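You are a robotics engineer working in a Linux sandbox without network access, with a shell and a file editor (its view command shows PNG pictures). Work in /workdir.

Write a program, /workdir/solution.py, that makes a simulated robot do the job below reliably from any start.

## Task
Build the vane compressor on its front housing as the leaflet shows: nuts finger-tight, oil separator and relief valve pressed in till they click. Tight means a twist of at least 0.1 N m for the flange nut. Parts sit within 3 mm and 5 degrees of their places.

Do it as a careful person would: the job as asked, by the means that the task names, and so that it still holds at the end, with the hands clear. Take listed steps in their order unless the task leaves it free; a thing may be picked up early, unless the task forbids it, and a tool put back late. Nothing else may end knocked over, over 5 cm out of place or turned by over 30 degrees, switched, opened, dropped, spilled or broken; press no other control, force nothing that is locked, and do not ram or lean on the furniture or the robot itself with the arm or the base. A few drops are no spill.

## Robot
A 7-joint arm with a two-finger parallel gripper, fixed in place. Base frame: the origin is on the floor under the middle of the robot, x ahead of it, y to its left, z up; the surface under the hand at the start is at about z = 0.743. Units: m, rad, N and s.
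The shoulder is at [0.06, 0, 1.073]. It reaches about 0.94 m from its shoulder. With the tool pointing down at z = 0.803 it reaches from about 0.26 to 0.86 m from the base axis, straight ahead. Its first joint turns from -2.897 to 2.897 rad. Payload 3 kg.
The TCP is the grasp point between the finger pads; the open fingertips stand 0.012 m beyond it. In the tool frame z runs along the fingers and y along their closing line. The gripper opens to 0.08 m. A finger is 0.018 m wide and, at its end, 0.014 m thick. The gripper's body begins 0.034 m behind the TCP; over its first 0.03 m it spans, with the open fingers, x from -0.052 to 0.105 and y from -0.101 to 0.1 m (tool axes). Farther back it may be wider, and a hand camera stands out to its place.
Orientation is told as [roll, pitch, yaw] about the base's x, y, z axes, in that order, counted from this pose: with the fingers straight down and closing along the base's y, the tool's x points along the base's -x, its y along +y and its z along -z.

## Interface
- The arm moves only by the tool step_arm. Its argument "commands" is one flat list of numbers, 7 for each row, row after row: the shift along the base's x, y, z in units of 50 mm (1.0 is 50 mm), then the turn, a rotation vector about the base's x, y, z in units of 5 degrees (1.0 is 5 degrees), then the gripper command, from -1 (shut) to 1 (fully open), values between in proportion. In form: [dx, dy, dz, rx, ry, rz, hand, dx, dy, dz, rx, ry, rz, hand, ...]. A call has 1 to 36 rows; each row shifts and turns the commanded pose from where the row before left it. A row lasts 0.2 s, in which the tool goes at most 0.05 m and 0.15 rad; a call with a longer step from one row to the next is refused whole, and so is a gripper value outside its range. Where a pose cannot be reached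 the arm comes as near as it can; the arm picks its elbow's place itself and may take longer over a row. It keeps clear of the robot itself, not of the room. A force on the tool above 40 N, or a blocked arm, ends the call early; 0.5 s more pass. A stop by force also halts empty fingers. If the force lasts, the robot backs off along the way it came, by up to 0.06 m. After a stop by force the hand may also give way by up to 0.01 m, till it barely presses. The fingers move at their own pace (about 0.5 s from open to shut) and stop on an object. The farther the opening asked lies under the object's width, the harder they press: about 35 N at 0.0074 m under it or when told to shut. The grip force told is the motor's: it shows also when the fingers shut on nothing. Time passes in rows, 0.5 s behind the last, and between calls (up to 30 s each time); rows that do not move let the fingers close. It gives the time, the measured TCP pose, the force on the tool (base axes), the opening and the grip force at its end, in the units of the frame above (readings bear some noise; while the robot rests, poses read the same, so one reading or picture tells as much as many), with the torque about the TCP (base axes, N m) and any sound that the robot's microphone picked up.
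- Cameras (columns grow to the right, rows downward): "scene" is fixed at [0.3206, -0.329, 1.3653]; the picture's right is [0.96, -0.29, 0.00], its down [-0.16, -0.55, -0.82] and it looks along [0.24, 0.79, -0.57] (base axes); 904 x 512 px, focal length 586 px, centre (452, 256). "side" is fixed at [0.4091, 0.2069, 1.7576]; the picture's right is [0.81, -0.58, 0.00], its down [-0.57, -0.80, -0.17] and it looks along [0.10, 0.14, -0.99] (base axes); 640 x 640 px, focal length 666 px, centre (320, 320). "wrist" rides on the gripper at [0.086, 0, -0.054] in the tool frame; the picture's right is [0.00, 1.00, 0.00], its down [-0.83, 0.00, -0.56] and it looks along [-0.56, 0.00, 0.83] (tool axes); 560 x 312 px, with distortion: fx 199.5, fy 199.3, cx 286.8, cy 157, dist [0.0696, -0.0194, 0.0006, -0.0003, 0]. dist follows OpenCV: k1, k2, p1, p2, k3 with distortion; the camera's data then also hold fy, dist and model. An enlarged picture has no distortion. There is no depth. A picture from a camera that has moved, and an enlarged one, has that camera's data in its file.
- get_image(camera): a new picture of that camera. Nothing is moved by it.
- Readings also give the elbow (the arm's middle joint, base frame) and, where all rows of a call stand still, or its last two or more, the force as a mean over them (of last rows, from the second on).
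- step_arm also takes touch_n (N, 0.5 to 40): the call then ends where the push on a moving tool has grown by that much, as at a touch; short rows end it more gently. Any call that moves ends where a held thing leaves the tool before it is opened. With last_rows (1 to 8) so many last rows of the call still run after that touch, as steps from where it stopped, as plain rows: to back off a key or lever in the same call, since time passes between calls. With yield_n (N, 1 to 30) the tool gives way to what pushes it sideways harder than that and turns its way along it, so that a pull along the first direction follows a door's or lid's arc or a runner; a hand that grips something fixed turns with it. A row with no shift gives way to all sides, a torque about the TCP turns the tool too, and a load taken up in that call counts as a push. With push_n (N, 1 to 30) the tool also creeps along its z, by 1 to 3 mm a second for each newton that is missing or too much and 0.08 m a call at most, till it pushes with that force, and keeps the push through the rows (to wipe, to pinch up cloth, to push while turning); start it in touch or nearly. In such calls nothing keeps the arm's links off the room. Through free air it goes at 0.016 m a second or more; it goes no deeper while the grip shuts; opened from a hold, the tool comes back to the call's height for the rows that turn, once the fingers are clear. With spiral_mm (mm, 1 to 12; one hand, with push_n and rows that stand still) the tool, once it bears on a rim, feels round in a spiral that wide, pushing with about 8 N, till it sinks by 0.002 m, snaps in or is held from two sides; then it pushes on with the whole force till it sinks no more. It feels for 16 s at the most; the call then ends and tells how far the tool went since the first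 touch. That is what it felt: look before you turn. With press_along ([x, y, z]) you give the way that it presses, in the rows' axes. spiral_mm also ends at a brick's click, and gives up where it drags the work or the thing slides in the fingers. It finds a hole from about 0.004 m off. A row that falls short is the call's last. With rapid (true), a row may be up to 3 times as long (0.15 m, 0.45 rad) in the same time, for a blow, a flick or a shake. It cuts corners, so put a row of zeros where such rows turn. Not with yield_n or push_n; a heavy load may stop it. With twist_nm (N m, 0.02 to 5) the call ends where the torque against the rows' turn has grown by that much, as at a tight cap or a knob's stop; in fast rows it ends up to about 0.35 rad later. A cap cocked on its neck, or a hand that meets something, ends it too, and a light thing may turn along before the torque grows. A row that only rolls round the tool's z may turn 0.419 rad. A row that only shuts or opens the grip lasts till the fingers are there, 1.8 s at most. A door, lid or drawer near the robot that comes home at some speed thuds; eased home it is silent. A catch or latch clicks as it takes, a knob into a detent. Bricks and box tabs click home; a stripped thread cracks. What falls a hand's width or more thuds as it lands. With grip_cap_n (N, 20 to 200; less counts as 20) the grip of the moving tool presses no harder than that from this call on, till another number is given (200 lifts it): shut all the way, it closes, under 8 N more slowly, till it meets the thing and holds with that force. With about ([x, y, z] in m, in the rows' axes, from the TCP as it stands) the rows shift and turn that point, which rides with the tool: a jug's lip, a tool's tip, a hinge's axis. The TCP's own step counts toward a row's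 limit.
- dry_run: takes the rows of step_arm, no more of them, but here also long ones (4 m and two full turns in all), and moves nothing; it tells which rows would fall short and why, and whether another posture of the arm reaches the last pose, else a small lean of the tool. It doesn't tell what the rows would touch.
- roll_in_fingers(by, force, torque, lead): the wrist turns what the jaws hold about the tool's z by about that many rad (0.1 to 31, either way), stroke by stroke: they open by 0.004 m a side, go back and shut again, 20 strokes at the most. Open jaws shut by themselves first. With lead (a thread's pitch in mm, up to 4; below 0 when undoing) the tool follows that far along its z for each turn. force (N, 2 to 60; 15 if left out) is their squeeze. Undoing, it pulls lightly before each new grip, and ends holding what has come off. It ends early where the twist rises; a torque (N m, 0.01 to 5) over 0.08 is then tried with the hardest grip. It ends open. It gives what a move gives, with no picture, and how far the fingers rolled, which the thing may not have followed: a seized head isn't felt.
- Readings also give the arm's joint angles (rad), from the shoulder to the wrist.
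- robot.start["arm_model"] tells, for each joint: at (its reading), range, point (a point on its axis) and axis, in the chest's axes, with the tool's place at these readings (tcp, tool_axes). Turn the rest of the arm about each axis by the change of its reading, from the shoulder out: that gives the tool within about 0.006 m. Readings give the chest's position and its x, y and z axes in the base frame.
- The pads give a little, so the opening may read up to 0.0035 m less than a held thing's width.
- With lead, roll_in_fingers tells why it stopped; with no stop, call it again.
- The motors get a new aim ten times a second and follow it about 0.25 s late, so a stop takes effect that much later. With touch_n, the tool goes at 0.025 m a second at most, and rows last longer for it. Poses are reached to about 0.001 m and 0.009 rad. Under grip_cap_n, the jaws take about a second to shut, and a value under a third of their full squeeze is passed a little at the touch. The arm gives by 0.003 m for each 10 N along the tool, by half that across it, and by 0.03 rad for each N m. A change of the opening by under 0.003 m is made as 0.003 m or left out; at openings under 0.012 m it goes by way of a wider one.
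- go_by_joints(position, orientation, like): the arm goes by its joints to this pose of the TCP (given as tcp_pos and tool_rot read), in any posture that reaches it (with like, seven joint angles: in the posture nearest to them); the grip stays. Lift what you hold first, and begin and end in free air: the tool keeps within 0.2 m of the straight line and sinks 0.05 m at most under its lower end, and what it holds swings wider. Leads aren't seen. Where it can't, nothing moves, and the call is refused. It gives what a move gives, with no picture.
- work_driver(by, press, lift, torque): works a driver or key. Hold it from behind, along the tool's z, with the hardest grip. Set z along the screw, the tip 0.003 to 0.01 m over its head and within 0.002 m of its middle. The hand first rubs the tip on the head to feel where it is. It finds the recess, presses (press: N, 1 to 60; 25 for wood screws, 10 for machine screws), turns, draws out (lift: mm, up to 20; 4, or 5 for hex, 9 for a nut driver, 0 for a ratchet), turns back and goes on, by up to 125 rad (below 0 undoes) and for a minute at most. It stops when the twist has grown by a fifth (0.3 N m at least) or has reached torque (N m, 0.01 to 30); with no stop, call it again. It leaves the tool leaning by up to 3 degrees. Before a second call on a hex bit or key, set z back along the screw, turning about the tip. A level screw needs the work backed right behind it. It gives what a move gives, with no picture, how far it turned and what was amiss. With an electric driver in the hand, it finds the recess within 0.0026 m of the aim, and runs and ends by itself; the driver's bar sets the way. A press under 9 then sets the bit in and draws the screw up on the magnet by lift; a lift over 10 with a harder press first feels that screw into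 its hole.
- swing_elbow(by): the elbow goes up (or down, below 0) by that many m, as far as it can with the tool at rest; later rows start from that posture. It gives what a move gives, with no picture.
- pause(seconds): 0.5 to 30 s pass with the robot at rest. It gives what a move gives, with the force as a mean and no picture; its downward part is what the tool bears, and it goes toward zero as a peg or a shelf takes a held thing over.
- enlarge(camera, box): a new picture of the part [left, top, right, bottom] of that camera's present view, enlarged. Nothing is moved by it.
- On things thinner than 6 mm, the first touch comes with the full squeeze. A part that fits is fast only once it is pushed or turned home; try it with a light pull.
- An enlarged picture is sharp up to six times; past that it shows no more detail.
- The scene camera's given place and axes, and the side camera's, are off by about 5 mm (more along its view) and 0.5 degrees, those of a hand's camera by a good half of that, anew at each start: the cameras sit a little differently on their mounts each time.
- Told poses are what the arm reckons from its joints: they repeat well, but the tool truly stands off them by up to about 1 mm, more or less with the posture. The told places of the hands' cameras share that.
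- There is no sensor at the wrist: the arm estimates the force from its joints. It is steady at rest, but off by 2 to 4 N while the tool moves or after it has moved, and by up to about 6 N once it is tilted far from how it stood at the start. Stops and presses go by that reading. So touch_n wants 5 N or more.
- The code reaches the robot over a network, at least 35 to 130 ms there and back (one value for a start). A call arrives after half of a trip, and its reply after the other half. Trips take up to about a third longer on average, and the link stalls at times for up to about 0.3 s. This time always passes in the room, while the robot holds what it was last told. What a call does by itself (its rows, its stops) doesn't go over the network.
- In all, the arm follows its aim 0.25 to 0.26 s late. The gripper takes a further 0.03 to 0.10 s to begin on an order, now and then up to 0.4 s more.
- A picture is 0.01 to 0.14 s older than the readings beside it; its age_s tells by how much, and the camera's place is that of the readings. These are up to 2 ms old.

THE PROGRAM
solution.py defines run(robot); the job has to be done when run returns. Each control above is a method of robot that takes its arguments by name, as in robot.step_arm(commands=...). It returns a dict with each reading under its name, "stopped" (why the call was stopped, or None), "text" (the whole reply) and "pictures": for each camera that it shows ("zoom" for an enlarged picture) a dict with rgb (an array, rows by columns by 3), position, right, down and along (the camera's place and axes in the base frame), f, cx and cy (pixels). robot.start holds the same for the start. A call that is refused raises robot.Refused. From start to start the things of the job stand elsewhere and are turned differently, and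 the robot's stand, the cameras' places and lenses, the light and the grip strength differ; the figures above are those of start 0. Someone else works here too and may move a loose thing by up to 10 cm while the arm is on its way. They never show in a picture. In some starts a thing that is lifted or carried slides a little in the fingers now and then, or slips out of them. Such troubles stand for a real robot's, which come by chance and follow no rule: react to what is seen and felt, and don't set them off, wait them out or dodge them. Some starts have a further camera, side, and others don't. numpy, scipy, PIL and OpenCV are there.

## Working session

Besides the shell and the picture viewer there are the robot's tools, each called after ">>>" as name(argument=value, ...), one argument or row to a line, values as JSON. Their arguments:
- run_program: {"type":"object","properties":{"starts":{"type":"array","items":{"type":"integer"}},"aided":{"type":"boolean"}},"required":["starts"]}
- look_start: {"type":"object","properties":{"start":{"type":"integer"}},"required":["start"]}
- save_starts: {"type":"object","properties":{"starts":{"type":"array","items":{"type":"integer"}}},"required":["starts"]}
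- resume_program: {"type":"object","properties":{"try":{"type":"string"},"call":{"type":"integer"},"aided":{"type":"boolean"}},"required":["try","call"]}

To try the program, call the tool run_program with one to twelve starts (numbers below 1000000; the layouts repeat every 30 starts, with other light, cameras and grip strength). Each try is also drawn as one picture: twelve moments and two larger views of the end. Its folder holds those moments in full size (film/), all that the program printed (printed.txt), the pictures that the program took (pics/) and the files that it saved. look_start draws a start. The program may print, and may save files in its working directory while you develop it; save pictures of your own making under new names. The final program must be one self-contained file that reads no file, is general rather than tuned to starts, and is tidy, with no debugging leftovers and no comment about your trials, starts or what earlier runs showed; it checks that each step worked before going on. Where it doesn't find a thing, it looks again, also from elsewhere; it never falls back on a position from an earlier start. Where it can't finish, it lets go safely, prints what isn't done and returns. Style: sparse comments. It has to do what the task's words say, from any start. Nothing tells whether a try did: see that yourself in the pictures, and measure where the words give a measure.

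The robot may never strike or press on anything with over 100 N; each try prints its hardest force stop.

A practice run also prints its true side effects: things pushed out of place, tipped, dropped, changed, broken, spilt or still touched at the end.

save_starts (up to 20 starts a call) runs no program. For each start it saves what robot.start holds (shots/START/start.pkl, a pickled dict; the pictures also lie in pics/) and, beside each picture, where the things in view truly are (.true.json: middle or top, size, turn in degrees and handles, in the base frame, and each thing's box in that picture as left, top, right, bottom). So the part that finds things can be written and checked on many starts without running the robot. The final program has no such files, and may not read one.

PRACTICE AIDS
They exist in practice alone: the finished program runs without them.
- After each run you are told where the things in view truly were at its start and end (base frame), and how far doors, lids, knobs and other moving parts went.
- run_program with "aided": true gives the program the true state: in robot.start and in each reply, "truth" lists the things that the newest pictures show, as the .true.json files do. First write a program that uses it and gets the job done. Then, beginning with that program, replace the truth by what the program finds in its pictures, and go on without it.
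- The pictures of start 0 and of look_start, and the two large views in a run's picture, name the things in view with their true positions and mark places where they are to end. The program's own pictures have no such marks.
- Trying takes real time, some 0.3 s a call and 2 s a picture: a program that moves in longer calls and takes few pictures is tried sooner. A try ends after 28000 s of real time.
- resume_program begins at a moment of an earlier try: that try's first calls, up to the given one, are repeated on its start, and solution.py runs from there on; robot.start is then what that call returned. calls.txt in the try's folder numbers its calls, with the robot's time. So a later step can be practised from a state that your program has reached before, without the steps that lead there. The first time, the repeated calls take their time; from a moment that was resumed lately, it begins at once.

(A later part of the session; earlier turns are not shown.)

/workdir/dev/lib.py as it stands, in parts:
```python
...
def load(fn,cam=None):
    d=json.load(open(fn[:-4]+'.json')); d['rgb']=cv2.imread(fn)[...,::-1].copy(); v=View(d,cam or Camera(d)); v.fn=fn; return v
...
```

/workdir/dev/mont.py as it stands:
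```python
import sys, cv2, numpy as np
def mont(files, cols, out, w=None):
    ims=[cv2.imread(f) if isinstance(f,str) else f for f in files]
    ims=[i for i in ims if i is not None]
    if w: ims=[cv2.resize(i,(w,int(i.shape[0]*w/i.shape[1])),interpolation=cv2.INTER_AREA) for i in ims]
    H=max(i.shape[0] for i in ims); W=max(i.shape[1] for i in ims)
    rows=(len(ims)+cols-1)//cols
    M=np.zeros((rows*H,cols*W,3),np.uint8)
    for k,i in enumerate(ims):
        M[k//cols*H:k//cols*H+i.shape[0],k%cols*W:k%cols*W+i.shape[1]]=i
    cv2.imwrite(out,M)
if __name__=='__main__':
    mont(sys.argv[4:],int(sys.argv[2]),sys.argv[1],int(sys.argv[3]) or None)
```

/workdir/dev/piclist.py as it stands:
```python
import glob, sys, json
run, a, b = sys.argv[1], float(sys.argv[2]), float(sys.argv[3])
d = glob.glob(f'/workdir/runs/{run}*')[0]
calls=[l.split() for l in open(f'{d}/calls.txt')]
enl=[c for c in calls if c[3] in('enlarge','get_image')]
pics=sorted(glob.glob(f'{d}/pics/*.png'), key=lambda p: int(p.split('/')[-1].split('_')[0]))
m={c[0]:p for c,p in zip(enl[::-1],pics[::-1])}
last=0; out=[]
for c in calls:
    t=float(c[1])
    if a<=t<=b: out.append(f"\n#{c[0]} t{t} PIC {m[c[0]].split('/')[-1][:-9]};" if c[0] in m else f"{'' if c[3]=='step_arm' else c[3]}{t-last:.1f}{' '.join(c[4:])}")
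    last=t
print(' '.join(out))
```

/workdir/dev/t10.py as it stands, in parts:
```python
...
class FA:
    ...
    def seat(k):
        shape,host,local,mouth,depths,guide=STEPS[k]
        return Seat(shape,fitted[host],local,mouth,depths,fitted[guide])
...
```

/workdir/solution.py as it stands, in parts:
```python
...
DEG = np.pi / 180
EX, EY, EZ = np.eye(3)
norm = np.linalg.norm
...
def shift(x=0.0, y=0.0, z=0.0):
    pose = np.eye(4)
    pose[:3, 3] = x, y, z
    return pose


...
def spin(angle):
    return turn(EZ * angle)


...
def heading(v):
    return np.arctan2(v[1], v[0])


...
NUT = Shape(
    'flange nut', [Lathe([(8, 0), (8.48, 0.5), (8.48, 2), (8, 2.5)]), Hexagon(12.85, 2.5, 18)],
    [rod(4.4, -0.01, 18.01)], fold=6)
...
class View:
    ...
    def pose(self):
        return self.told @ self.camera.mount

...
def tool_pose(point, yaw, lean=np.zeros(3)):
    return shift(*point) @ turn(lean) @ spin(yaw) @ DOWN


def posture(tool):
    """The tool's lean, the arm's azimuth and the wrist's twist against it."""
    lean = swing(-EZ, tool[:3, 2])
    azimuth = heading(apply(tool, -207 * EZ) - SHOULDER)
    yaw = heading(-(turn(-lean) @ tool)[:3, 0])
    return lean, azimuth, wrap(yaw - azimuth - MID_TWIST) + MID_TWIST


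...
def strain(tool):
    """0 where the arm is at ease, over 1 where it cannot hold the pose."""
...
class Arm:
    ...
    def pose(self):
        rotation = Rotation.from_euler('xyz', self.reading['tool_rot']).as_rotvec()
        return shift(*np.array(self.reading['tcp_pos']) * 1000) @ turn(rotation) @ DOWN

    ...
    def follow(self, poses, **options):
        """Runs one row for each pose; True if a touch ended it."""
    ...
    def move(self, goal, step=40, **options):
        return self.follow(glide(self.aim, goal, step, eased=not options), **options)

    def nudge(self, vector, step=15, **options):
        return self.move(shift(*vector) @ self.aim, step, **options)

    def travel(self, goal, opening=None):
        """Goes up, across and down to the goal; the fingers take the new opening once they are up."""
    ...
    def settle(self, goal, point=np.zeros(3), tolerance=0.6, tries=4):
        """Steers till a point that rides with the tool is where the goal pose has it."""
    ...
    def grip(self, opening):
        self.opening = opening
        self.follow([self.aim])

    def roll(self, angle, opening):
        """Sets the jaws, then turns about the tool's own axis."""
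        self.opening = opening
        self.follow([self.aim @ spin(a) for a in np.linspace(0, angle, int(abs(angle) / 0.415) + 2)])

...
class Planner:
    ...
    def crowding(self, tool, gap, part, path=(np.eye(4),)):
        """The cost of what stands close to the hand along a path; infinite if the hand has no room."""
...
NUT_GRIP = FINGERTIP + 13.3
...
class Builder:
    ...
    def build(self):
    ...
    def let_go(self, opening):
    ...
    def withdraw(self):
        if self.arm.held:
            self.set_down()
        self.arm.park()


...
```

>>> run_program(
  starts=[247,27,29],
  aided=true,
)

```text
start 247: the program ran to its end; ended at 1520 s after 916 calls; force stops 0; side effects: none; picture: runs/043_start247/film.png
truly, at the start (base frame, m): needle bearing middle [0.251, 0.787, 0.755], turned -58.0 degrees; needle bearing middle [0.392, 0.745, 0.755], turned 137.0 degrees; oval cylinder middle [0.361, 0.313, 0.767], turned 2.0 degrees; slotted rotor middle [0.729, 0.441, 0.799], turned -98.0 degrees; vane middle [0.562, 0.342, 0.772], turned 40.0 degrees; vane middle [0.579, 0.322, 0.772], turned 40.0 degrees; vane middle [0.596, 0.302, 0.772], turned 40.0 degrees; vane middle [0.613, 0.282, 0.772], turned 40.0 degrees; vane middle [0.63, 0.263, 0.772], turned 40.0 degrees; valve sleeve middle [0.436, 0.241, 0.767], turned -110.0 degrees; valve sleeve middle [0.526, 0.641, 0.767], turned 2.0 degrees; end plate middle [0.331, 0.554, 0.76], turned -127.0 degrees; flange nut middle [0.39, 0.487, 0.756], turned -73.0 degrees; flange nut middle [0.451, 0.361, 0.756], turned 143.0 degrees; flange nut middle [0.464, 0.418, 0.756], turned -57.0 degrees; flange nut middle [0.478, 0.332, 0.756], turned -50.0 degrees
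truly, at the end (base frame, m): needle bearing middle [0.533, 0.504, 0.867], turned -54.0 degrees; needle bearing middle [0.533, 0.504, 0.801], turned -68.0 degrees; oval cylinder middle [0.533, 0.504, 0.829], turned -50.0 degrees; slotted rotor middle [0.533, 0.504, 0.823], turned -122.0 degrees; vane middle [0.545, 0.518, 0.829], turned 22.0 degrees; vane middle [0.531, 0.486, 0.829], turned -121.0 degrees; vane middle [0.515, 0.5, 0.829], turned 166.0 degrees; vane middle [0.524, 0.52, 0.829], turned 95.0 degrees; valve sleeve middle [0.564, 0.53, 0.829], turned 33.0 degrees; valve sleeve middle [0.503, 0.479, 0.829], turned 81.0 degrees; end plate middle [0.532, 0.504, 0.862], turned -50.0 degrees; flange nut middle [0.492, 0.511, 0.872], turned -61.0 degrees; flange nut middle [0.543, 0.544, 0.872], turned 120.0 degrees; flange nut middle [0.573, 0.508, 0.872], turned -61.0 degrees; flange nut middle [0.533, 0.463, 0.872], turned -1.0 degrees; oil separator middle [0.558, 0.526, 0.877], turned -49.0 degrees
the arm fell short
yaw -58.0 -60.0 -61.0 free [-0.02  0.13  0.04 -0.08 -0.08] shut [ 0.07 -0.01  0.07  0.07  0.12  0.2   0.18  0.3   0.35] gap [12.4 12.4 12.4 12.4 12.4 12.7 12.7 13.  13.2] open [0.21 0.07]
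yaw -58.0 -59.0 -61.0 free [0.14 0.1  0.14 0.12 0.25] shut [0.21 0.31 0.4  0.53 0.41 0.41 0.19 0.12 0.43] gap [12.2 12.2 12.2 12.4 12.4 12.4 12.7 13.  13.2] open [0.25 0.06]
yaw 122.0 121.0 120.0 free [ 0.15  0.23 -0.05 -0.06  0.21] shut [0.08 0.05 0.03 0.02 0.08 0.21 0.2  0.12 0.07] gap [12.2 12.2 12.2 12.2 12.4 12.4 12.4 12.7 13. ] open [-0.09  0.08]
yaw 2.0 0.0 -1.0 free [0.19 0.09 0.05 0.03 0.09] shut [0.09 0.04 0.22 0.16 0.35 0.13 0.29 0.29 0.14] gap [12.2 12.2 12.2 12.4 12.4 12.4 12.7 13.  13.2] open [-0.01  0.02]

start 27: the program ran to its end; ended at 1477 s after 881 calls; force stops 0; side effects: none; picture: runs/043_start27/film.png
truly, at the start (base frame, m): needle bearing middle [0.512, 0.344, 0.739], turned 106.0 degrees; needle bearing middle [0.351, 0.394, 0.739], turned -104.0 degrees; oval cylinder middle [0.481, 0.599, 0.751], turned -48.0 degrees; slotted rotor middle [0.453, 0.069, 0.783], turned 2.0 degrees; vane middle [0.573, 0.105, 0.756], turned 17.0 degrees; vane middle [0.581, 0.081, 0.756], turned 17.0 degrees; vane middle [0.589, 0.056, 0.756], turned 17.0 degrees; vane middle [0.596, 0.031, 0.756], turned 17.0 degrees; vane middle [0.604, 0.006, 0.756], turned 17.0 degrees; valve sleeve middle [0.476, -0.043, 0.751], turned -14.0 degrees; valve sleeve middle [0.669, -0.034, 0.751], turned 149.0 degrees; end plate middle [0.61, 0.444, 0.744], turned 76.0 degrees; flange nut middle [0.419, 0.342, 0.74], turned -107.0 degrees; flange nut middle [0.602, 0.335, 0.74], turned -57.0 degrees; flange nut middle [0.482, 0.284, 0.74], turned -90.0 degrees; flange nut middle [0.513, 0.239, 0.74], turned -118.0 degrees
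truly, at the end (base frame, m): needle bearing middle [0.611, 0.233, 0.785], turned -74.0 degrees; needle bearing middle [0.611, 0.233, 0.851], turned -95.0 degrees; oval cylinder middle [0.61, 0.233, 0.813], turned -80.0 degrees; slotted rotor middle [0.611, 0.233, 0.807], turned -4.0 degrees; vane middle [0.627, 0.24, 0.813], turned 176.0 degrees; vane middle [0.622, 0.219, 0.813], turned -76.0 degrees; vane middle [0.601, 0.218, 0.813], turned -148.0 degrees; vane middle [0.593, 0.237, 0.813], turned 140.0 degrees; vane middle [0.609, 0.251, 0.813], turned 68.0 degrees; valve sleeve middle [0.65, 0.241, 0.813], turned 136.0 degrees; valve sleeve middle [0.572, 0.227, 0.813], turned 158.0 degrees; end plate middle [0.61, 0.233, 0.846], turned -80.0 degrees; flange nut middle [0.647, 0.216, 0.856], turned -92.0 degrees; flange nut middle [0.59, 0.198, 0.856], turned -32.0 degrees; flange nut middle [0.579, 0.259, 0.856], turned -32.0 degrees; flange nut middle [0.639, 0.262, 0.856], turned -152.0 degrees
yaw -90.0 -92.0 -93.0 free [0.2  0.2  0.18 0.23 0.29] shut [0.42 0.4  0.44 0.45 0.31 0.32 0.16 0.34 0.18] gap [12.2 12.4 12.4 12.4 12.4 12.7 12.7 13.2 13.2] open [0.16 0.2 ]
yaw -29.0 -31.0 -32.0 free [0.22 0.19 0.27 0.22 0.09] shut [0.05 0.15 0.22 0.61 0.45 0.36 0.32 0.41 0.33] gap [11.9 12.2 12.2 12.4 12.4 12.4 12.7 13.  13.2] open [0.13 0.2 ]
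yaw -150.0 -151.0 -152.0 free [0.15 0.25 0.06 0.22 0.28] shut [0.3  0.39 0.22 0.34 0.31 0.39 0.41 0.34 0.35] gap [11.9 12.2 12.2 12.4 12.4 12.4 12.7 13.  13.2] open [0.27 0.28]
yaw -29.0 -30.0 -32.0 free [0.15 0.25 0.15 0.18 0.28] shut [0.25 0.25 0.44 0.45 0.44 0.36 0.32 0.28 0.35] gap [11.9 12.2 12.2 12.4 12.4 12.4 12.7 13.  13.2] open [0.15 0.21]

start 29: the program ran to its end; ended at 1442 s after 850 calls; force stops 0; side effects: none; picture: runs/043_start29/film.png
truly, at the start (base frame, m): needle bearing middle [0.799, 0.113, 0.74], turned 142.0 degrees; needle bearing middle [0.821, 0.277, 0.74], turned -134.0 degrees; oval cylinder middle [0.634, 0.271, 0.752], turned -149.0 degrees; slotted rotor middle [0.744, -0.263, 0.784], turned -123.0 degrees; vane middle [0.519, -0.097, 0.757], turned -26.0 degrees; vane middle [0.508, -0.12, 0.757], turned -26.0 degrees; vane middle [0.496, -0.144, 0.757], turned -26.0 degrees; vane middle [0.485, -0.167, 0.757], turned -26.0 degrees; vane middle [0.473, -0.19, 0.757], turned -26.0 degrees; valve sleeve middle [0.796, -0.049, 0.752], turned 169.0 degrees; valve sleeve middle [0.462, 0.083, 0.752], turned -21.0 degrees; end plate middle [0.753, 0.432, 0.745], turned -21.0 degrees; flange nut middle [0.501, 0.122, 0.741], turned -126.0 degrees; flange nut middle [0.639, 0.156, 0.741], turned -78.0 degrees; flange nut middle [0.549, 0.138, 0.741], turned -101.0 degrees; flange nut middle [0.496, 0.043, 0.741], turned -94.0 degrees
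truly, at the end (base frame, m): needle bearing middle [0.662, 0.036, 0.787], turned -35.0 degrees; needle bearing middle [0.662, 0.036, 0.853], turned -126.0 degrees; oval cylinder middle [0.662, 0.036, 0.814], turned -95.0 degrees; slotted rotor middle [0.662, 0.036, 0.808], turned -166.0 degrees; vane middle [0.68, 0.037, 0.814], turned -23.0 degrees; vane middle [0.669, 0.019, 0.814], turned -94.0 degrees; vane middle [0.648, 0.025, 0.814], turned -166.0 degrees; vane middle [0.647, 0.046, 0.814], turned 121.0 degrees; vane middle [0.666, 0.054, 0.814], turned 49.0 degrees; valve sleeve middle [0.622, 0.039, 0.814], turned -112.0 degrees; valve sleeve middle [0.702, 0.033, 0.814], turned 119.0 degrees; end plate middle [0.662, 0.036, 0.847], turned -95.0 degrees; flange nut middle [0.638, 0.07, 0.857], turned -118.0 degrees; flange nut middle [0.697, 0.057, 0.857], turned 2.0 degrees; flange nut middle [0.633, 0.007, 0.857], turned -57.0 degrees; flange nut middle [0.693, 0.01, 0.857], turned -118.0 degrees
yaw -114.0 -117.0 -118.0 free [0.11 0.08 0.05 0.05 0.06] shut [0.28 0.23 0.38 0.42 0.39 0.3  0.38 0.28 0.01] gap [12.2 12.2 12.2 12.2 12.2 12.6 12.6 12.9 13.3] open [ 0.   -0.08]
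yaw -114.0 -116.0 -118.0 free [-0.05 -0.13 -0.09 -0.05 -0.17] shut [-0.11 -0.06  0.01 -0.04 -0.07 -0.06  0.04 -0.08 -0.08] gap [11.9 12.2 12.2 12.2 12.2 12.2 12.6 12.9 12.9] open [-0.21 -0.11]
yaw 5.0 4.0 2.0 free [ 0.06 -0.04 -0.14 -0.05 -0.09] shut [-0.12  0.07  0.03  0.03  0.23  0.3   0.13  0.32  0.05] gap [11.9 11.9 12.2 12.2 12.2 12.2 12.2 12.6 12.9] open [-0.05 -0.03]
yaw -53.0 -55.0 -57.0 free [ 0.03 -0.01 -0.01  0.05 -0.04] shut [-0.01  0.14  0.21  0.19  0.1   0.05  0.05 -0.04  0.2 ] gap [11.9 12.2 12.2 12.2 12.2 12.6 12.6 12.9 12.9] open [-0.09 -0.17]
```

```bash
cd /workdir
cat dev/build.sh; cd dev; python3 resume.py 034_start66 16; cat >> /tmp/ov.py <<'E'

def _truth(r, nut):
    tr = r.get('truth') or []
    tr = tr.get('things', []) if isinstance(tr, dict) else tr
    near = [t for t in tr if t['name'] == 'flange nut' and norm(np.array(t['centre']) * 1000 - nut.centre) < 8]
    return near[0]['yaw'] if near else np.nan

def _build(b):
    arm, robot = b.arm, b.arm.robot
    nuts = [t for t in b.bench.things if t.shape is NUT]
    r = robot.get_image(camera='scene')
    print([(t['name'], t['yaw'], t['centre']) for t in (r['truth']['things'] if isinstance(r['truth'], dict) else r['truth']) if 'nut' in t['name'] or 'plate' in t['name']])
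    log = []
    for i, nut in enumerate(nuts[:2]):
        y0 = _truth(r, nut)
        y0 = heading(nut.pose[:3, 0]) if np.isnan(y0) else y0 * DEG
        point = [*nut.pose[:2, 3], nut.pose[2, 3] + NUT_GRIP]
        tools = [tool_pose(point, y0 + k * 60 * DEG) for k in range(6)]
        tool = min(tools, key=lambda t: abs(posture(t)[2] - 0.3))
        arm.travel(shift(z=45) @ tool, 20)
        print('before', _truth(robot.get_image(camera='wrist'), nut))
        arm.move(tool, 5, touch_n=8)
        arm.settle(tool)
        for cycle in range(14):
            y = _truth(arm.reading, nut)
            if np.isnan(y):
                y = _truth(robot.get_image(camera='wrist'), nut)
            off = (heading(arm.aim[:3, 0]) - y * DEG + 30 * DEG) % (60 * DEG) - 30 * DEG
            arm.roll(off, 20)
            arm.grip(0)
            arm.roll(-40 * DEG, 0)
            for k in range(32):
                goal = arm.aim @ spin(1.6 * DEG)
                arm.follow([goal] * 2)
                q = arm.reading
                log.append((i, cycle, k, q['t'], heading(-arm.pose[:3, 0]) / DEG, _truth(q, nut), q['moment'][2], arm.gap, q['grasp_force']))
            arm.grip(20)
            print(_truth(arm.reading, nut), end=' ')
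        arm.nudge(45 * EZ, 10)
    print(arm.reading['text'][:600])
    np.save('curve.npy', np.array(log))
E
./build.sh /tmp/ov.py; tail -3 ../solution.py
```

```text
#!/bin/bash
# build.sh [final | extra overlay files]
cd /workdir
if [ "$1" = final ]; then cat src/*.py | grep -v '#DBG$' > solution.py; else cat src/*.py dev/debug.py "$@" > solution.py; fi
python3 -m py_compile solution.py && wc -l solution.py
[]
2289 solution.py
        arm.nudge(45 * EZ, 10)
    print(arm.reading['text'][:600])
    np.save('curve.npy', np.array(log))
```

>>> resume_program(
  try="034_start66",
  call=598,
  aided=true,
)

```text
start 66: the program ran to its end; ended at 2114 s after 1022 calls; force stops 0; side effects: none; picture: runs/044_start66/film.png
truly, at the start (base frame, m): needle bearing middle [0.505, 0.083, 0.749], turned -80.0 degrees; needle bearing middle [0.781, -0.015, 0.749], turned -75.0 degrees; oval cylinder middle [0.511, 0.186, 0.761], turned -13.0 degrees; slotted rotor middle [0.403, -0.055, 0.793], turned 126.0 degrees; vane middle [0.526, -0.154, 0.766], turned -19.0 degrees; vane middle [0.517, -0.178, 0.766], turned -19.0 degrees; vane middle [0.509, -0.203, 0.766], turned -19.0 degrees; vane middle [0.5, -0.227, 0.766], turned -19.0 degrees; vane middle [0.492, -0.252, 0.766], turned -19.0 degrees; valve sleeve middle [0.705, -0.269, 0.761], turned 148.0 degrees; valve sleeve middle [0.617, -0.105, 0.761], turned 134.0 degrees; end plate middle [0.684, 0.106, 0.754], turned -103.0 degrees; flange nut middle [0.494, -0.033, 0.75], turned -86.0 degrees; flange nut middle [0.592, 0.08, 0.75], turned 28.0 degrees; flange nut middle [0.56, 0.005, 0.75], turned -82.0 degrees; flange nut middle [0.564, -0.106, 0.75], turned -134.0 degrees
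truly, at the end (base frame, m): needle bearing middle [0.659, -0.035, 0.861], turned -79.0 degrees; needle bearing middle [0.659, -0.034, 0.795], turned -50.0 degrees; oval cylinder middle [0.658, -0.034, 0.823], turned -103.0 degrees; slotted rotor middle [0.659, -0.034, 0.817], turned 115.0 degrees; vane middle [0.677, -0.035, 0.823], turned -29.0 degrees; vane middle [0.663, -0.052, 0.823], turned -101.0 degrees; vane middle [0.643, -0.044, 0.823], turned -172.0 degrees; vane middle [0.644, -0.023, 0.823], turned 115.0 degrees; valve sleeve middle [0.697, -0.043, 0.823], turned 149.0 degrees; valve sleeve middle [0.62, -0.025, 0.823], turned 162.0 degrees; end plate middle [0.658, -0.035, 0.856], turned -103.0 degrees; flange nut middle [0.696, -0.019, 0.866], turned -54.0 degrees; flange nut middle [0.64, 0.002, 0.866], turned 65.0 degrees; flange nut middle [0.685, -0.065, 0.866], turned -54.0 degrees; flange nut middle [0.625, -0.059, 0.866], turned -173.0 degrees; oil separator middle [0.6, -0.282, 0.773], turned -109.0 degrees
```

```bash
cd /workdir/runs/044_start66; ls; grep -v "^ *#\|step_arm" printed.txt | cut -c1-700 | head -30; cat > /tmp/pl.py <<'E'
import numpy as np, sys, cv2
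L=np.load(sys.argv[1]); print(L.shape)
np.set_printoptions(precision=3,suppress=True,linewidth=200)
for i in np.unique(L[:,0]):
    M=L[L[:,0]==i]
    print('nut',i)
    for k in np.unique(M[:,2]):
        m=M[M[:,2]==k]
        print(int(k), 'tool %.1f nut %.1f Mz %.3f +- %.3f gap %.2f grip %.1f'%(m[:,4].mean(), np.nanmean(m[:,5]), m[:,6].mean(), m[:,6].std()/len(m)**.5, m[:,7].mean(), m[:,8].mean()))
E
python3 /tmp/pl.py curve.npy
```

```text
calls.txt
curve.npy
film
film.png
pics
printed.txt
solution.py
[1320s #1] resumed [-0.61 -0.03  0.39]
[('end plate', -103.0, [0.658, -0.035, 0.856]), ('flange nut', -55.0, [0.696, -0.019, 0.866]), ('flange nut', 65.0, [0.64, 0.002, 0.866]), ('flange nut', -55.0, [0.685, -0.065, 0.866]), ('flange nut', -174.0, [0.625, -0.059, 0.866])]
before -55.0
[1326s #7]   settled 1 [-0.25  0.59 -0.01] [-0.06  0.7  -0.33]
-55.0 -55.0 -55.0 -55.0 -55.0 -55.0 -55.0 -55.0 -55.0 -55.0 -55.0 -55.0 -55.0 -55.0 before 65.0
[2685s #516]   settled 0 [ 0.44 -0.2   0.19] [-0.22  0.18  0.37]
65.0 66.0 65.0 65.0 66.0 65.0 66.0 65.0 65.0 65.0 65.0 65.0 65.0 65.0 t: 2109.2
tcp_pos: [0.6399, 0.0011, 0.9274]
tool_rot: [0.0, 0.004, -0.109]
ft_force: [-2.5, -0.8, -0.9]
moment: [-0.02, -0.38, -0.15]
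finger_gap: 0.0198
grasp_force: 0.1
joint angles: [0.019, 0.281, -0.017, 2.094, 0.007, 0.771, 0.105]
elbow: [0.2271, 0.002, 1.3539]
joints allow a turn about the tool's z of: [2.094, -4.363]
chest position: [0.0001, 0.0, 1.073]
chest axes: [[1.0, 0.0, 0.0], [0.0, 1.0, 0.0], [0.0, 0.0, 1.0]]
Not fitted: relief valve, oil separator
[3929s #1023] END
[3929s #1023] ODD peak MB 110 cpu 5









(896, 9)
nut 0.0
0 tool 43.6 nut -16.4 Mz 0.057 +- 0.025 gap 12.00 grip 41.0
1 tool 42.0 nut -18.0 Mz 0.050 +- 0.021 gap 12.00 grip 41.1
2 tool 40.5 nut -19.7 Mz 0.068 +- 0.020 gap 12.00 grip 40.9
3 tool 38.9 nut -21.0 Mz 0.034 +- 0.025 gap 12.00 grip 40.9
4 tool 37.3 nut -22.9 Mz 0.013 +- 0.020 gap 12.00 grip 41.0
5 tool 35.8 nut -24.1 Mz 0.028 +- 0.024 gap 12.00 grip 41.0
6 tool 34.1 nut -26.0 Mz 0.057 +- 0.021 gap 12.00 grip 40.9
7 tool 32.5 nut -27.5 Mz 0.009 +- 0.018 gap 12.00 grip 40.9
8 tool 30.9 nut -29.0 Mz 0.016 +- 0.015 gap 12.00 grip 41.1
9 tool 29.3 nut -31.0 Mz -0.010 +- 0.013 gap 12.00 grip 40.9
10 tool 27.7 nut -32.1 Mz 0.042 +- 0.014 gap 12.00 grip 41.1
11 tool 26.0 nut -34.0 Mz 0.044 +- 0.014 gap 12.00 grip 40.9
12 tool 24.4 nut -35.7 Mz 0.025 +- 0.017 gap 12.00 grip 40.9
13 tool 22.9 nut -37.0 Mz 0.065 +- 0.019 gap 12.00 grip 41.1
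14 tool 21.3 nut -39.0 Mz 0.084 +- 0.031 gap 12.00 grip 40.9
15 tool 19.7 nut -40.1 Mz 0.060 +- 0.022 gap 12.00 grip 41.1
16 tool 18.2 nut -41.9 Mz 0.126 +- 0.024 gap 12.00 grip 41.1
17 tool 16.6 nut -43.0 Mz 0.137 +- 0.026 gap 12.00 grip 41.0
18 tool 15.1 nut -44.9 Mz 0.174 +- 0.018 gap 12.00 grip 41.1
19 tool 13.5 nut -46.0 Mz 0.184 +- 0.029 gap 12.00 grip 41.0
20 tool 11.9 nut -47.1 Mz 0.214 +- 0.027 gap 12.00 grip 41.1
21 tool 10.4 nut -48.4 Mz 0.248 +- 0.021 gap 12.00 grip 41.0
22 tool 8.8 nut -49.6 Mz 0.291 +- 0.023 gap 12.00 grip 41.1
23 tool 7.3 nut -50.2 Mz 0.303 +- 0.032 gap 12.13 grip 41.1
24 tool 5.6 nut -51.7 Mz 0.301 +- 0.026 gap 12.17 grip 40.8
25 tool 4.1 nut -52.1 Mz 0.283 +- 0.027 gap 12.30 grip 41.0
26 tool 2.5 nut -53.0 Mz 0.321 +- 0.020 gap 12.37 grip 41.1
27 tool 0.9 nut -54.0 Mz 0.309 +- 0.025 gap 12.40 grip 41.1
28 tool -0.7 nut -54.0 Mz 0.332 +- 0.020 gap 12.40 grip 41.0
29 tool -2.3 nut -54.0 Mz 0.304 +- 0.035 gap 12.51 grip 41.0
30 tool -4.0 nut -54.9 Mz 0.262 +- 0.023 gap 12.67 grip 41.0
31 tool -5.6 nut -55.0 Mz 0.258 +- 0.027 gap 12.80 grip 40.8
nut 1.0
0 tool 44.0 nut 102.4 Mz 0.005 +- 0.022 gap 12.00 grip 41.0
1 tool 42.4 nut 101.2 Mz 0.034 +- 0.029 gap 12.00 grip 40.9
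2 tool 40.8 nut 99.6 Mz 0.011 +- 0.021 gap 12.00 grip 41.0
3 tool 39.2 nut 98.1 Mz 0.024 +- 0.023 gap 12.00 grip 41.1
4 tool 37.6 nut 96.9 Mz 0.014 +- 0.020 gap 12.00 grip 41.0
5 tool 36.0 nut 95.1 Mz 0.011 +- 0.026 gap 12.00 grip 41.1
6 tool 34.4 nut 93.6 Mz 0.069 +- 0.014 gap 12.00 grip 41.0
7 tool 32.8 nut 92.2 Mz 0.050 +- 0.022 gap 12.00 grip 41.0
8 tool 31.2 nut 90.3 Mz 0.066 +- 0.020 gap 12.00 grip 40.9
9 tool 29.6 nut 88.9 Mz 0.066 +- 0.024 gap 12.00 grip 41.0
10 tool 28.0 nut 87.2 Mz 0.038 +- 0.021 gap 12.00 grip 40.9
11 tool 26.3 nut 85.5 Mz 0.020 +- 0.026 gap 12.00 grip 41.0
12 tool 24.8 nut 84.2 Mz 0.049 +- 0.023 gap 12.00 grip 41.0
13 tool 23.2 nut 82.4 Mz 0.026 +- 0.025 gap 12.00 grip 41.0
14 tool 21.7 nut 81.2 Mz 0.009 +- 0.025 gap 12.00 grip 41.0
15 tool 20.1 nut 79.4 Mz 0.028 +- 0.020 gap 12.00 grip 40.9
16 tool 18.4 nut 78.2 Mz 0.054 +- 0.018 gap 12.00 grip 41.1
17 tool 17.0 nut 77.2 Mz 0.096 +- 0.029 gap 12.00 grip 41.0
18 tool 15.4 nut 76.1 Mz 0.138 +- 0.016 gap 12.00 grip 41.0
19 tool 13.8 nut 74.8 Mz 0.206 +- 0.021 gap 12.00 grip 41.1
20 tool 12.3 nut 73.6 Mz 0.213 +- 0.019 gap 12.00 grip 41.1
21 tool 10.7 nut 72.4 Mz 0.214 +- 0.026 gap 12.00 grip 41.0
22 tool 9.1 nut 71.2 Mz 0.239 +- 0.021 gap 12.00 grip 41.0
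23 tool 7.5 nut 70.3 Mz 0.259 +- 0.023 gap 12.00 grip 41.0
24 tool 6.0 nut 69.1 Mz 0.284 +- 0.021 gap 12.04 grip 41.0
25 tool 4.4 nut 68.1 Mz 0.310 +- 0.027 gap 12.14 grip 40.9
26 tool 2.7 nut 67.2 Mz 0.262 +- 0.017 gap 12.20 grip 41.0
27 tool 1.2 nut 66.3 Mz 0.294 +- 0.025 gap 12.29 grip 41.1
28 tool -0.5 nut 65.7 Mz 0.318 +- 0.028 gap 12.37 grip 41.1
29 tool -2.2 nut 65.6 Mz 0.307 +- 0.026 gap 12.41 grip 41.1
30 tool -3.8 nut 65.4 Mz 0.257 +- 0.031 gap 12.57 grip 41.0
31 tool -5.4 nut 65.2 Mz 0.292 +- 0.021 gap 12.76 grip 41.0
```

```bash
cd /workdir
cat > /tmp/meas.py <<'E'


def _truth(r, nut):
    tr = r.get('truth') or []
    tr = tr.get('things', []) if isinstance(tr, dict) else tr
    near = [t for t in tr if t['name'] == 'flange nut' and norm(np.array(t['centre']) * 1000 - nut.centre) < 8]
    return near[0]['yaw'] if near else np.nan


def run(robot):
    b = Builder(robot)
    b.build()
    arm = b.arm
    nuts = [t for t in b.bench.things if t.shape is NUT and not t.loose]
    log = []
    for i, nut in enumerate(nuts):
        try:
            point = [*nut.pose[:2, 3], nut.pose[2, 3] + NUT_GRIP]
            tools = [tool_pose(point, heading(nut.pose[:3, 0]) + k * 60 * DEG) for k in range(6)]
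            tools = [t for t in tools if strain(t) < 0.9 and strain(t @ spin(-0.6)) < 0.9]
            tool = min(tools, key=lambda t: sum(min(b.planner.crowding(t @ spin(a), 18, nut), 99) for a in (0.15, -0.2, -0.55))
                       + 0.1 * abs(posture(t)[2] - 0.3))
            arm.travel(shift(z=45) @ tool, 18)
            before = _truth(robot.get_image(camera='wrist'), nut)
            arm.move(tool, 5, touch_n=8)
            arm.settle(tool)
            for cycle in range(7):
                y = _truth(arm.reading, nut)
                if np.isnan(y):
                    y = _truth(robot.get_image(camera='wrist'), nut)
                off = (heading(arm.aim[:3, 0]) - y * DEG + 30 * DEG) % (60 * DEG) - 30 * DEG
                arm.roll(off, 18)
                arm.grip(0)
                arm.roll(-36 * DEG, 0)
                for k in range(24):
                    goal = arm.aim @ spin(2 * DEG)
                    arm.follow([goal] * 2)
                    q = arm.reading
                    log.append((i, cycle, k, before, heading(-arm.pose[:3, 0]) / DEG, _truth(q, nut), q['moment'][2], arm.gap, q['grasp_force']))
                arm.grip(18)
            arm.nudge(45 * EZ, 10)
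        except Exception as e:
            print('measure', repr(e))
            b.let_go(18)
    np.save('curve.npy', np.array(log))
    b.withdraw()
E
cat dev/final_040.py /tmp/meas.py > solution.py; python3 -c "import solution"
```

```text
(no output)
```

>>> run_program(
  starts=[247,29,132],
  aided=true,
)

```text
start 247: the program ran to its end; ended at 1927 s after 1487 calls; force stops 0; side effects: none; picture: runs/045_start247/film.png
truly, at the start (base frame, m): needle bearing middle [0.251, 0.787, 0.755], turned -58.0 degrees; needle bearing middle [0.392, 0.745, 0.755], turned 137.0 degrees; oval cylinder middle [0.361, 0.313, 0.767], turned 2.0 degrees; slotted rotor middle [0.729, 0.441, 0.799], turned -98.0 degrees; vane middle [0.562, 0.342, 0.772], turned 40.0 degrees; vane middle [0.579, 0.322, 0.772], turned 40.0 degrees; vane middle [0.596, 0.302, 0.772], turned 40.0 degrees; vane middle [0.613, 0.282, 0.772], turned 40.0 degrees; vane middle [0.63, 0.263, 0.772], turned 40.0 degrees; valve sleeve middle [0.436, 0.241, 0.767], turned -110.0 degrees; valve sleeve middle [0.526, 0.641, 0.767], turned 2.0 degrees; end plate middle [0.331, 0.554, 0.76], turned -127.0 degrees; flange nut middle [0.39, 0.487, 0.756], turned -73.0 degrees; flange nut middle [0.451, 0.361, 0.756], turned 143.0 degrees; flange nut middle [0.464, 0.418, 0.756], turned -57.0 degrees; flange nut middle [0.478, 0.332, 0.756], turned -50.0 degrees
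truly, at the end (base frame, m): needle bearing middle [0.532, 0.505, 0.867], turned -53.0 degrees; needle bearing middle [0.533, 0.504, 0.801], turned -62.0 degrees; oval cylinder middle [0.533, 0.505, 0.829], turned -50.0 degrees; slotted rotor middle [0.532, 0.504, 0.823], turned -120.0 degrees; vane middle [0.544, 0.518, 0.829], turned 25.0 degrees; vane middle [0.532, 0.486, 0.829], turned -119.0 degrees; vane middle [0.515, 0.5, 0.829], turned 168.0 degrees; vane middle [0.523, 0.519, 0.829], turned 97.0 degrees; valve sleeve middle [0.563, 0.53, 0.829], turned 50.0 degrees; valve sleeve middle [0.502, 0.479, 0.829], turned 77.0 degrees; end plate middle [0.532, 0.504, 0.862], turned -50.0 degrees; flange nut middle [0.543, 0.544, 0.872], turned -58.0 degrees; flange nut middle [0.533, 0.463, 0.872], turned -178.0 degrees; flange nut middle [0.573, 0.508, 0.872], turned -58.0 degrees; flange nut middle [0.492, 0.511, 0.872], turned 2.0 degrees; oil separator middle [0.558, 0.526, 0.877], turned -49.0 degrees

start 29: the program ran to its end; ended at 1986 s after 1494 calls; force stops 1, the hardest at 40 N; side effects: none; picture: runs/045_start29/film.png
truly, at the start (base frame, m): needle bearing middle [0.799, 0.113, 0.74], turned 142.0 degrees; needle bearing middle [0.821, 0.277, 0.74], turned -134.0 degrees; oval cylinder middle [0.634, 0.271, 0.752], turned -149.0 degrees; slotted rotor middle [0.744, -0.263, 0.784], turned -123.0 degrees; vane middle [0.519, -0.097, 0.757], turned -26.0 degrees; vane middle [0.508, -0.12, 0.757], turned -26.0 degrees; vane middle [0.496, -0.144, 0.757], turned -26.0 degrees; vane middle [0.485, -0.167, 0.757], turned -26.0 degrees; vane middle [0.473, -0.19, 0.757], turned -26.0 degrees; valve sleeve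 middle [0.796, -0.049, 0.752], turned 169.0 degrees; valve sleeve middle [0.462, 0.083, 0.752], turned -21.0 degrees; end plate middle [0.753, 0.432, 0.745], turned -21.0 degrees; flange nut middle [0.501, 0.122, 0.741], turned -126.0 degrees; flange nut middle [0.639, 0.156, 0.741], turned -78.0 degrees; flange nut middle [0.549, 0.138, 0.741], turned -101.0 degrees; flange nut middle [0.496, 0.043, 0.741], turned -94.0 degrees
truly, at the end (base frame, m): needle bearing middle [0.662, 0.036, 0.787], turned 141.0 degrees; needle bearing middle [0.662, 0.036, 0.853], turned -127.0 degrees; oval cylinder middle [0.661, 0.036, 0.814], turned -95.0 degrees; slotted rotor middle [0.662, 0.036, 0.808], turned -95.0 degrees; vane middle [0.68, 0.037, 0.814], turned -23.0 degrees; vane middle [0.668, 0.018, 0.814], turned -94.0 degrees; vane middle [0.648, 0.024, 0.814], turned -167.0 degrees; vane middle [0.646, 0.046, 0.814], turned 121.0 degrees; vane middle [0.666, 0.053, 0.814], turned 49.0 degrees; valve sleeve middle [0.622, 0.04, 0.814], turned -116.0 degrees; valve sleeve middle [0.701, 0.033, 0.814], turned 126.0 degrees; end plate middle [0.661, 0.036, 0.847], turned -95.0 degrees; flange nut middle [0.638, 0.07, 0.857], turned -113.0 degrees; flange nut middle [0.697, 0.057, 0.857], turned 5.0 degrees; flange nut middle [0.633, 0.007, 0.857], turned -53.0 degrees; flange nut middle [0.693, 0.01, 0.857], turned -115.0 degrees
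the end plate is no longer where it was
stopped in row 3: the force on the tool passed its limit at 40 N (the readings are from after the stop); the commanded pose is now the measured one

start 132: the program ran to its end; ended at 1978 s after 1415 calls; force stops 0; side effects: none; picture: runs/045_start132/film.png
truly, at the start (base frame, m): needle bearing middle [0.457, 0.375, 0.754], turned -12.0 degrees; needle bearing middle [0.575, 0.662, 0.754], turned 179.0 degrees; oval cylinder middle [0.266, 0.688, 0.766], turned 34.0 degrees; slotted rotor middle [0.529, 0.284, 0.798], turned -10.0 degrees; vane middle [0.631, 0.412, 0.771], turned 66.0 degrees; vane middle [0.655, 0.401, 0.771], turned 66.0 degrees; vane middle [0.679, 0.39, 0.771], turned 66.0 degrees; vane middle [0.702, 0.38, 0.771], turned 66.0 degrees; vane middle [0.726, 0.369, 0.771], turned 66.0 degrees; valve sleeve middle [0.421, 0.458, 0.766], turned -64.0 degrees; valve sleeve middle [0.399, 0.583, 0.766], turned 90.0 degrees; end plate middle [0.426, 0.767, 0.759], turned -45.0 degrees; flange nut middle [0.36, 0.566, 0.755], turned 54.0 degrees; flange nut middle [0.377, 0.676, 0.755], turned -20.0 degrees; flange nut middle [0.503, 0.465, 0.755], turned 16.0 degrees; flange nut middle [0.418, 0.417, 0.755], turned 49.0 degrees
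truly, at the end (base frame, m): needle bearing middle [0.526, 0.571, 0.8], turned -56.0 degrees; needle bearing middle [0.526, 0.571, 0.866], turned 166.0 degrees; oval cylinder middle [0.526, 0.571, 0.828], turned -40.0 degrees; slotted rotor middle [0.526, 0.571, 0.822], turned 37.0 degrees; vane middle [0.534, 0.587, 0.828], turned 36.0 degrees; vane middle [0.544, 0.568, 0.828], turned -35.0 degrees; vane middle [0.529, 0.553, 0.828], turned -107.0 degrees; vane middle [0.513, 0.584, 0.828], turned 109.0 degrees; vane middle [0.51, 0.563, 0.828], turned -179.0 degrees; valve sleeve middle [0.551, 0.601, 0.828], turned -95.0 degrees; valve sleeve middle [0.5, 0.541, 0.828], turned 82.0 degrees; end plate middle [0.525, 0.571, 0.861], turned -40.0 degrees; flange nut middle [0.533, 0.531, 0.871], turned 64.0 degrees; flange nut middle [0.565, 0.582, 0.871], turned 3.0 degrees; flange nut middle [0.485, 0.571, 0.871], turned 4.0 degrees; flange nut middle [0.529, 0.612, 0.871], turned 63.0 degrees
the needle bearing lay where the fingers cannot take it
the needle bearing lay where the fingers cannot take it
the end plate is no longer where it was
the arm fell short
no free way for the arm
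the arm fell short
no free way for the arm
measure Setback('no free way for the arm')
```

```bash
cd /workdir; cp dev/final_040.py solution.py; cat > /tmp/pl2.py <<'E'
import numpy as np, sys
for run in sys.argv[1:]:
    L=np.load(f'/workdir/runs/{run}/curve.npy')
    print(run,'grip %.0f'%L[:,8].mean())
    for i in np.unique(L[:,0]):
        M=L[L[:,0]==i]; M=M[~np.isnan(M[:,5])]
        a=(M[:,5]-M[0,3]+180)%360-180   # degrees before the angle at which the build left it
        base=M[a>20,6].mean()
        bins=[(20,16),(16,13),(13,10),(10,7),(7,4),(4,1.5),(1.5,-4)]
        print(' nut',int(i),'left at',M[0,3],' '.join('%g..%g: %.2f'%(h,l,M[(a<=h)&(a>l),6].mean()-base) for h,l in bins))
E
python3 /tmp/pl2.py 045_start247 045_start29 045_start132
```

```text
045_start247 grip 36
 nut 0 left at -58.0 20..16: -0.01 16..13: -0.02 13..10: -0.00 10..7: 0.08 7..4: 0.17 4..1.5: 0.27 1.5..-4: 0.29
 nut 1 left at 2.0 20..16: 0.00 16..13: 0.04 13..10: 0.03 10..7: 0.11 7..4: 0.17 4..1.5: 0.23 1.5..-4: 0.21
 nut 2 left at -57.0 20..16: -0.02 16..13: 0.03 13..10: 0.03 10..7: 0.08 7..4: 0.13 4..1.5: 0.19 1.5..-4: 0.22
 nut 3 left at -178.0 20..16: 0.05 16..13: 0.06 13..10: 0.11 10..7: 0.15 7..4: 0.26 4..1.5: 0.21 1.5..-4: 0.27
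045_start29 grip 44
 nut 0 left at -115.0 20..16: 0.06 16..13: 0.13 13..10: 0.14 10..7: 0.19 7..4: 0.25 4..1.5: 0.38 1.5..-4: 0.33
 nut 1 left at -113.0 20..16: 0.05 16..13: 0.12 13..10: 0.13 10..7: 0.22 7..4: 0.29 4..1.5: 0.32 1.5..-4: 0.34
 nut 2 left at 5.0 20..16: 0.05 16..13: 0.12 13..10: 0.20 10..7: 0.26 7..4: 0.33 4..1.5: 0.36 1.5..-4: 0.35
 nut 3 left at -53.0 20..16: 0.01 16..13: 0.10 13..10: 0.21 10..7: 0.25 7..4: 0.25 4..1.5: 0.28 1.5..-4: 0.32
045_start132 grip 42
 nut 1 left at 4.0 20..16: -0.03 16..13: 0.05 13..10: 0.11 10..7: 0.14 7..4: 0.15 4..1.5: 0.22 1.5..-4: 0.26
 nut 2 left at 62.0 20..16: 0.03 16..13: 0.08 13..10: 0.15 10..7: 0.21 7..4: 0.24 4..1.5: 0.32 1.5..-4: 0.35
 nut 3 left at 64.0 20..16: 0.02 16..13: 0.10 13..10: 0.14 10..7: 0.19 7..4: 0.25 4..1.5: 0.34 1.5..-4: 0.33
```

```bash
cd /workdir
grep -v -E "^[0-9]+ [0-9.]+ s [a-z_]+$" runs/045_start29/calls.txt | head; cd dev; PYTHONPATH=.:$PYTHONPATH python3 piclist.py 045_start29 520 1300 | cut -c1-170
```

```text
dry_run1.7 dry_run0.1 dry_run0.1 0.8 4.3 
#320 t525.4 PIC 360; dry_run0.6 1.8 3.2 
#324 t531.1 PIC 364; 
#325 t536.1 PIC 365; dry_run0.6 4.0 
#328 t540.8 PIC 369; dry_run1.7 dry_run0.1 dry_run0.2 4.2 
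#333 t547.1 PIC 374; 1.8 1.6 1.0 1.0 1.0 1.0 1.6 dry_run0.2 5.9 
#343 t562.4 PIC 384; 1.2 1.0 1.0 1.1 3.4 1.0 1.6 dry_run0.2 1.2 3.0 
#354 t577.2 PIC 396; dry_run3.0 dry_run0.1 dry_run0.2 3.8 
#359 t584.4 PIC 401; 0.9 1.6 1.0 1.0 1.6 dry_run0.2 4.8 
#367 t595.6 PIC 410; 1.3 1.0 1.0 1.8 1.3 1.1 1.3 1.2 1.3 1.6 dry_run0.1 1.2 2.2 
#381 t612.1 PIC 424; 3.2 1.4 1.2 1.3 1.2 1.2 1.2 1.2 1.2 1.2 1.6 1.6 
#394 t629.7 PIC 438; 3.4 
#396 t633.2 PIC 440; 1.0 1.6 1.0 1.0 1.0 1.6 4.2 
#404 t644.8 PIC 448; 1.2 1.0 1.0 1.6 2.0 3.9 0.8 3.2 3.0 3.2 3.2 3.3 3.2 3.2 3.2 3.2 3.2 3.3 3.2 3.2 3.1 3.2 3.2 1.4 1.0 1.0 1.0 1.2 1.0 1.0 1.0 1.0 1.0 1.8 
#439 t719.9 PIC 485; 3.9 
#441 t723.9 PIC 487; 0.9 1.8 1.0 1.1 1.6 3.8 
#448 t734.2 PIC 494; 1.3 1.0 2.0 1.8 3.0 0.8 3.2 3.0 3.2 3.0 3.2 3.2 3.2 3.2 3.2 3.3 3.2 3.3 3.2 3.4 3.2 3.0 1.4 1.0 1.1 1.0 1.0 1.0 1.1 1.0 1.0 1.8 1.6 
#482 t808.2 PIC 530; 4.9 
#484 t813.2 PIC 532; 1.1 1.6 1.0 1.2 1.6 5.8 
#491 t825.6 PIC 540; 1.3 1.0 1.0 1.4 
#496 t830.4 PIC 545; 1.2 1.0 1.9 1.2 1.2 1.2 2.0 3.2 1.2 3.2 3.2 3.2 3.3 3.2 3.2 3.2 3.2 3.2 3.2 3.2 3.0 3.2 3.0 3.2 3.0 1.4 1.0 1.0 1.0 1.0 1.0 1.0 1.0 1.0 1.0 1.6 
#533 t907.4 PIC 584; 3.7 
#535 t911.2 PIC 586; 1.0 1.6 1.0 1.0 1.6 4.9 
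#542 t922.4 PIC 593; 1.2 1.0 1.0 1.5 2.0 3.7 0.8 3.2 3.4 3.3 3.2 3.2 3.6 3.2 3.2 3.2 3.3 3.2 3.6 3.3 3.0 3.2 3.2 1.6 1.0 1.0 1.0 1.0 1.0 1.0 1.1 1.0 1.0 1.6 
#577 t998.4 PIC 629; 2.0 1.8 
#580 t1002.3 PIC 632; 3.2 1.2 1.0 1.0 1.0 1.1 1.6 
#588 t1012.5 PIC 641; 2.0 1.6 
#591 t1016.2 PIC 644; 3.3 1.2 1.0 1.0 1.0 1.0 1.6 
#599 t1026.4 PIC 652; 2.1 1.8 
#602 t1030.4 PIC 655; 3.0 1.2 1.0 1.0 1.1 1.6 
#609 t1039.4 PIC 662; 2.1 1.6 
#612 t1043.2 PIC 665; 3.1 1.2 1.0 1.0 1.0 1.6 
#619 t1052.2 PIC 672; 6.8 
#621 t1059.1 PIC 674; 1.0 1.8 1.0 1.0 1.6 6.3 
#628 t1071.9 PIC 682; 1.3 1.0 1.0 2.3 1.2 1.2 1.2 1.2 1.2 1.3 1.2 1.2 1.2 1.2 1.4 1.0 1.6 
#646 t1093.7 PIC 700; 1.6 1.0 1.2 1.2 1.2 1.2 1.6 1.6 
#655 t1104.4 PIC 709; 4.4 
#657 t1108.9 PIC 711; 0.9 2.1 0.9 1.1 1.0 1.6 5.1 
#665 t1121.7 PIC 720; 1.3 1.0 2.6 1.2 1.2 1.2 1.5 1.3 1.6 
#675 t1134.7 PIC 730; 1.8 1.0 1.3 1.2 1.2 1.2 1.2 1.6 1.6 
#685 t1146.9 PIC 740; 2.0 
#687 t1149.1 PIC 742_; 2.4 1.0 1.0 1.2 1.0 1.0 1.2 1.0 1.0 1.0 1.0 1.0 1.0 1.0 1.0 1.0 1.0 1.0 1.1 1.0 1.0 1.0 1.0 1.0 1.0 1.0 1.0 1.0 1.0 1.0 1.0 1.5 1.0 1.0 1.2 1.0 1.0
```

```bash
cd /workdir/dev; P=../runs/045_start29/pics; PYTHONPATH=.:$PYTHONPATH python3 mont.py /tmp/m2.png 3 480 $P/540_zoom.png $P/545_zoom.png $P/584_zoom.png $P/494_zoom.png $P/709_zoom.png $P/740_zoom.png; cd ..; cmp solution.py /tmp/final_040.py && echo final-in-place
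```

```text
final-in-place
```

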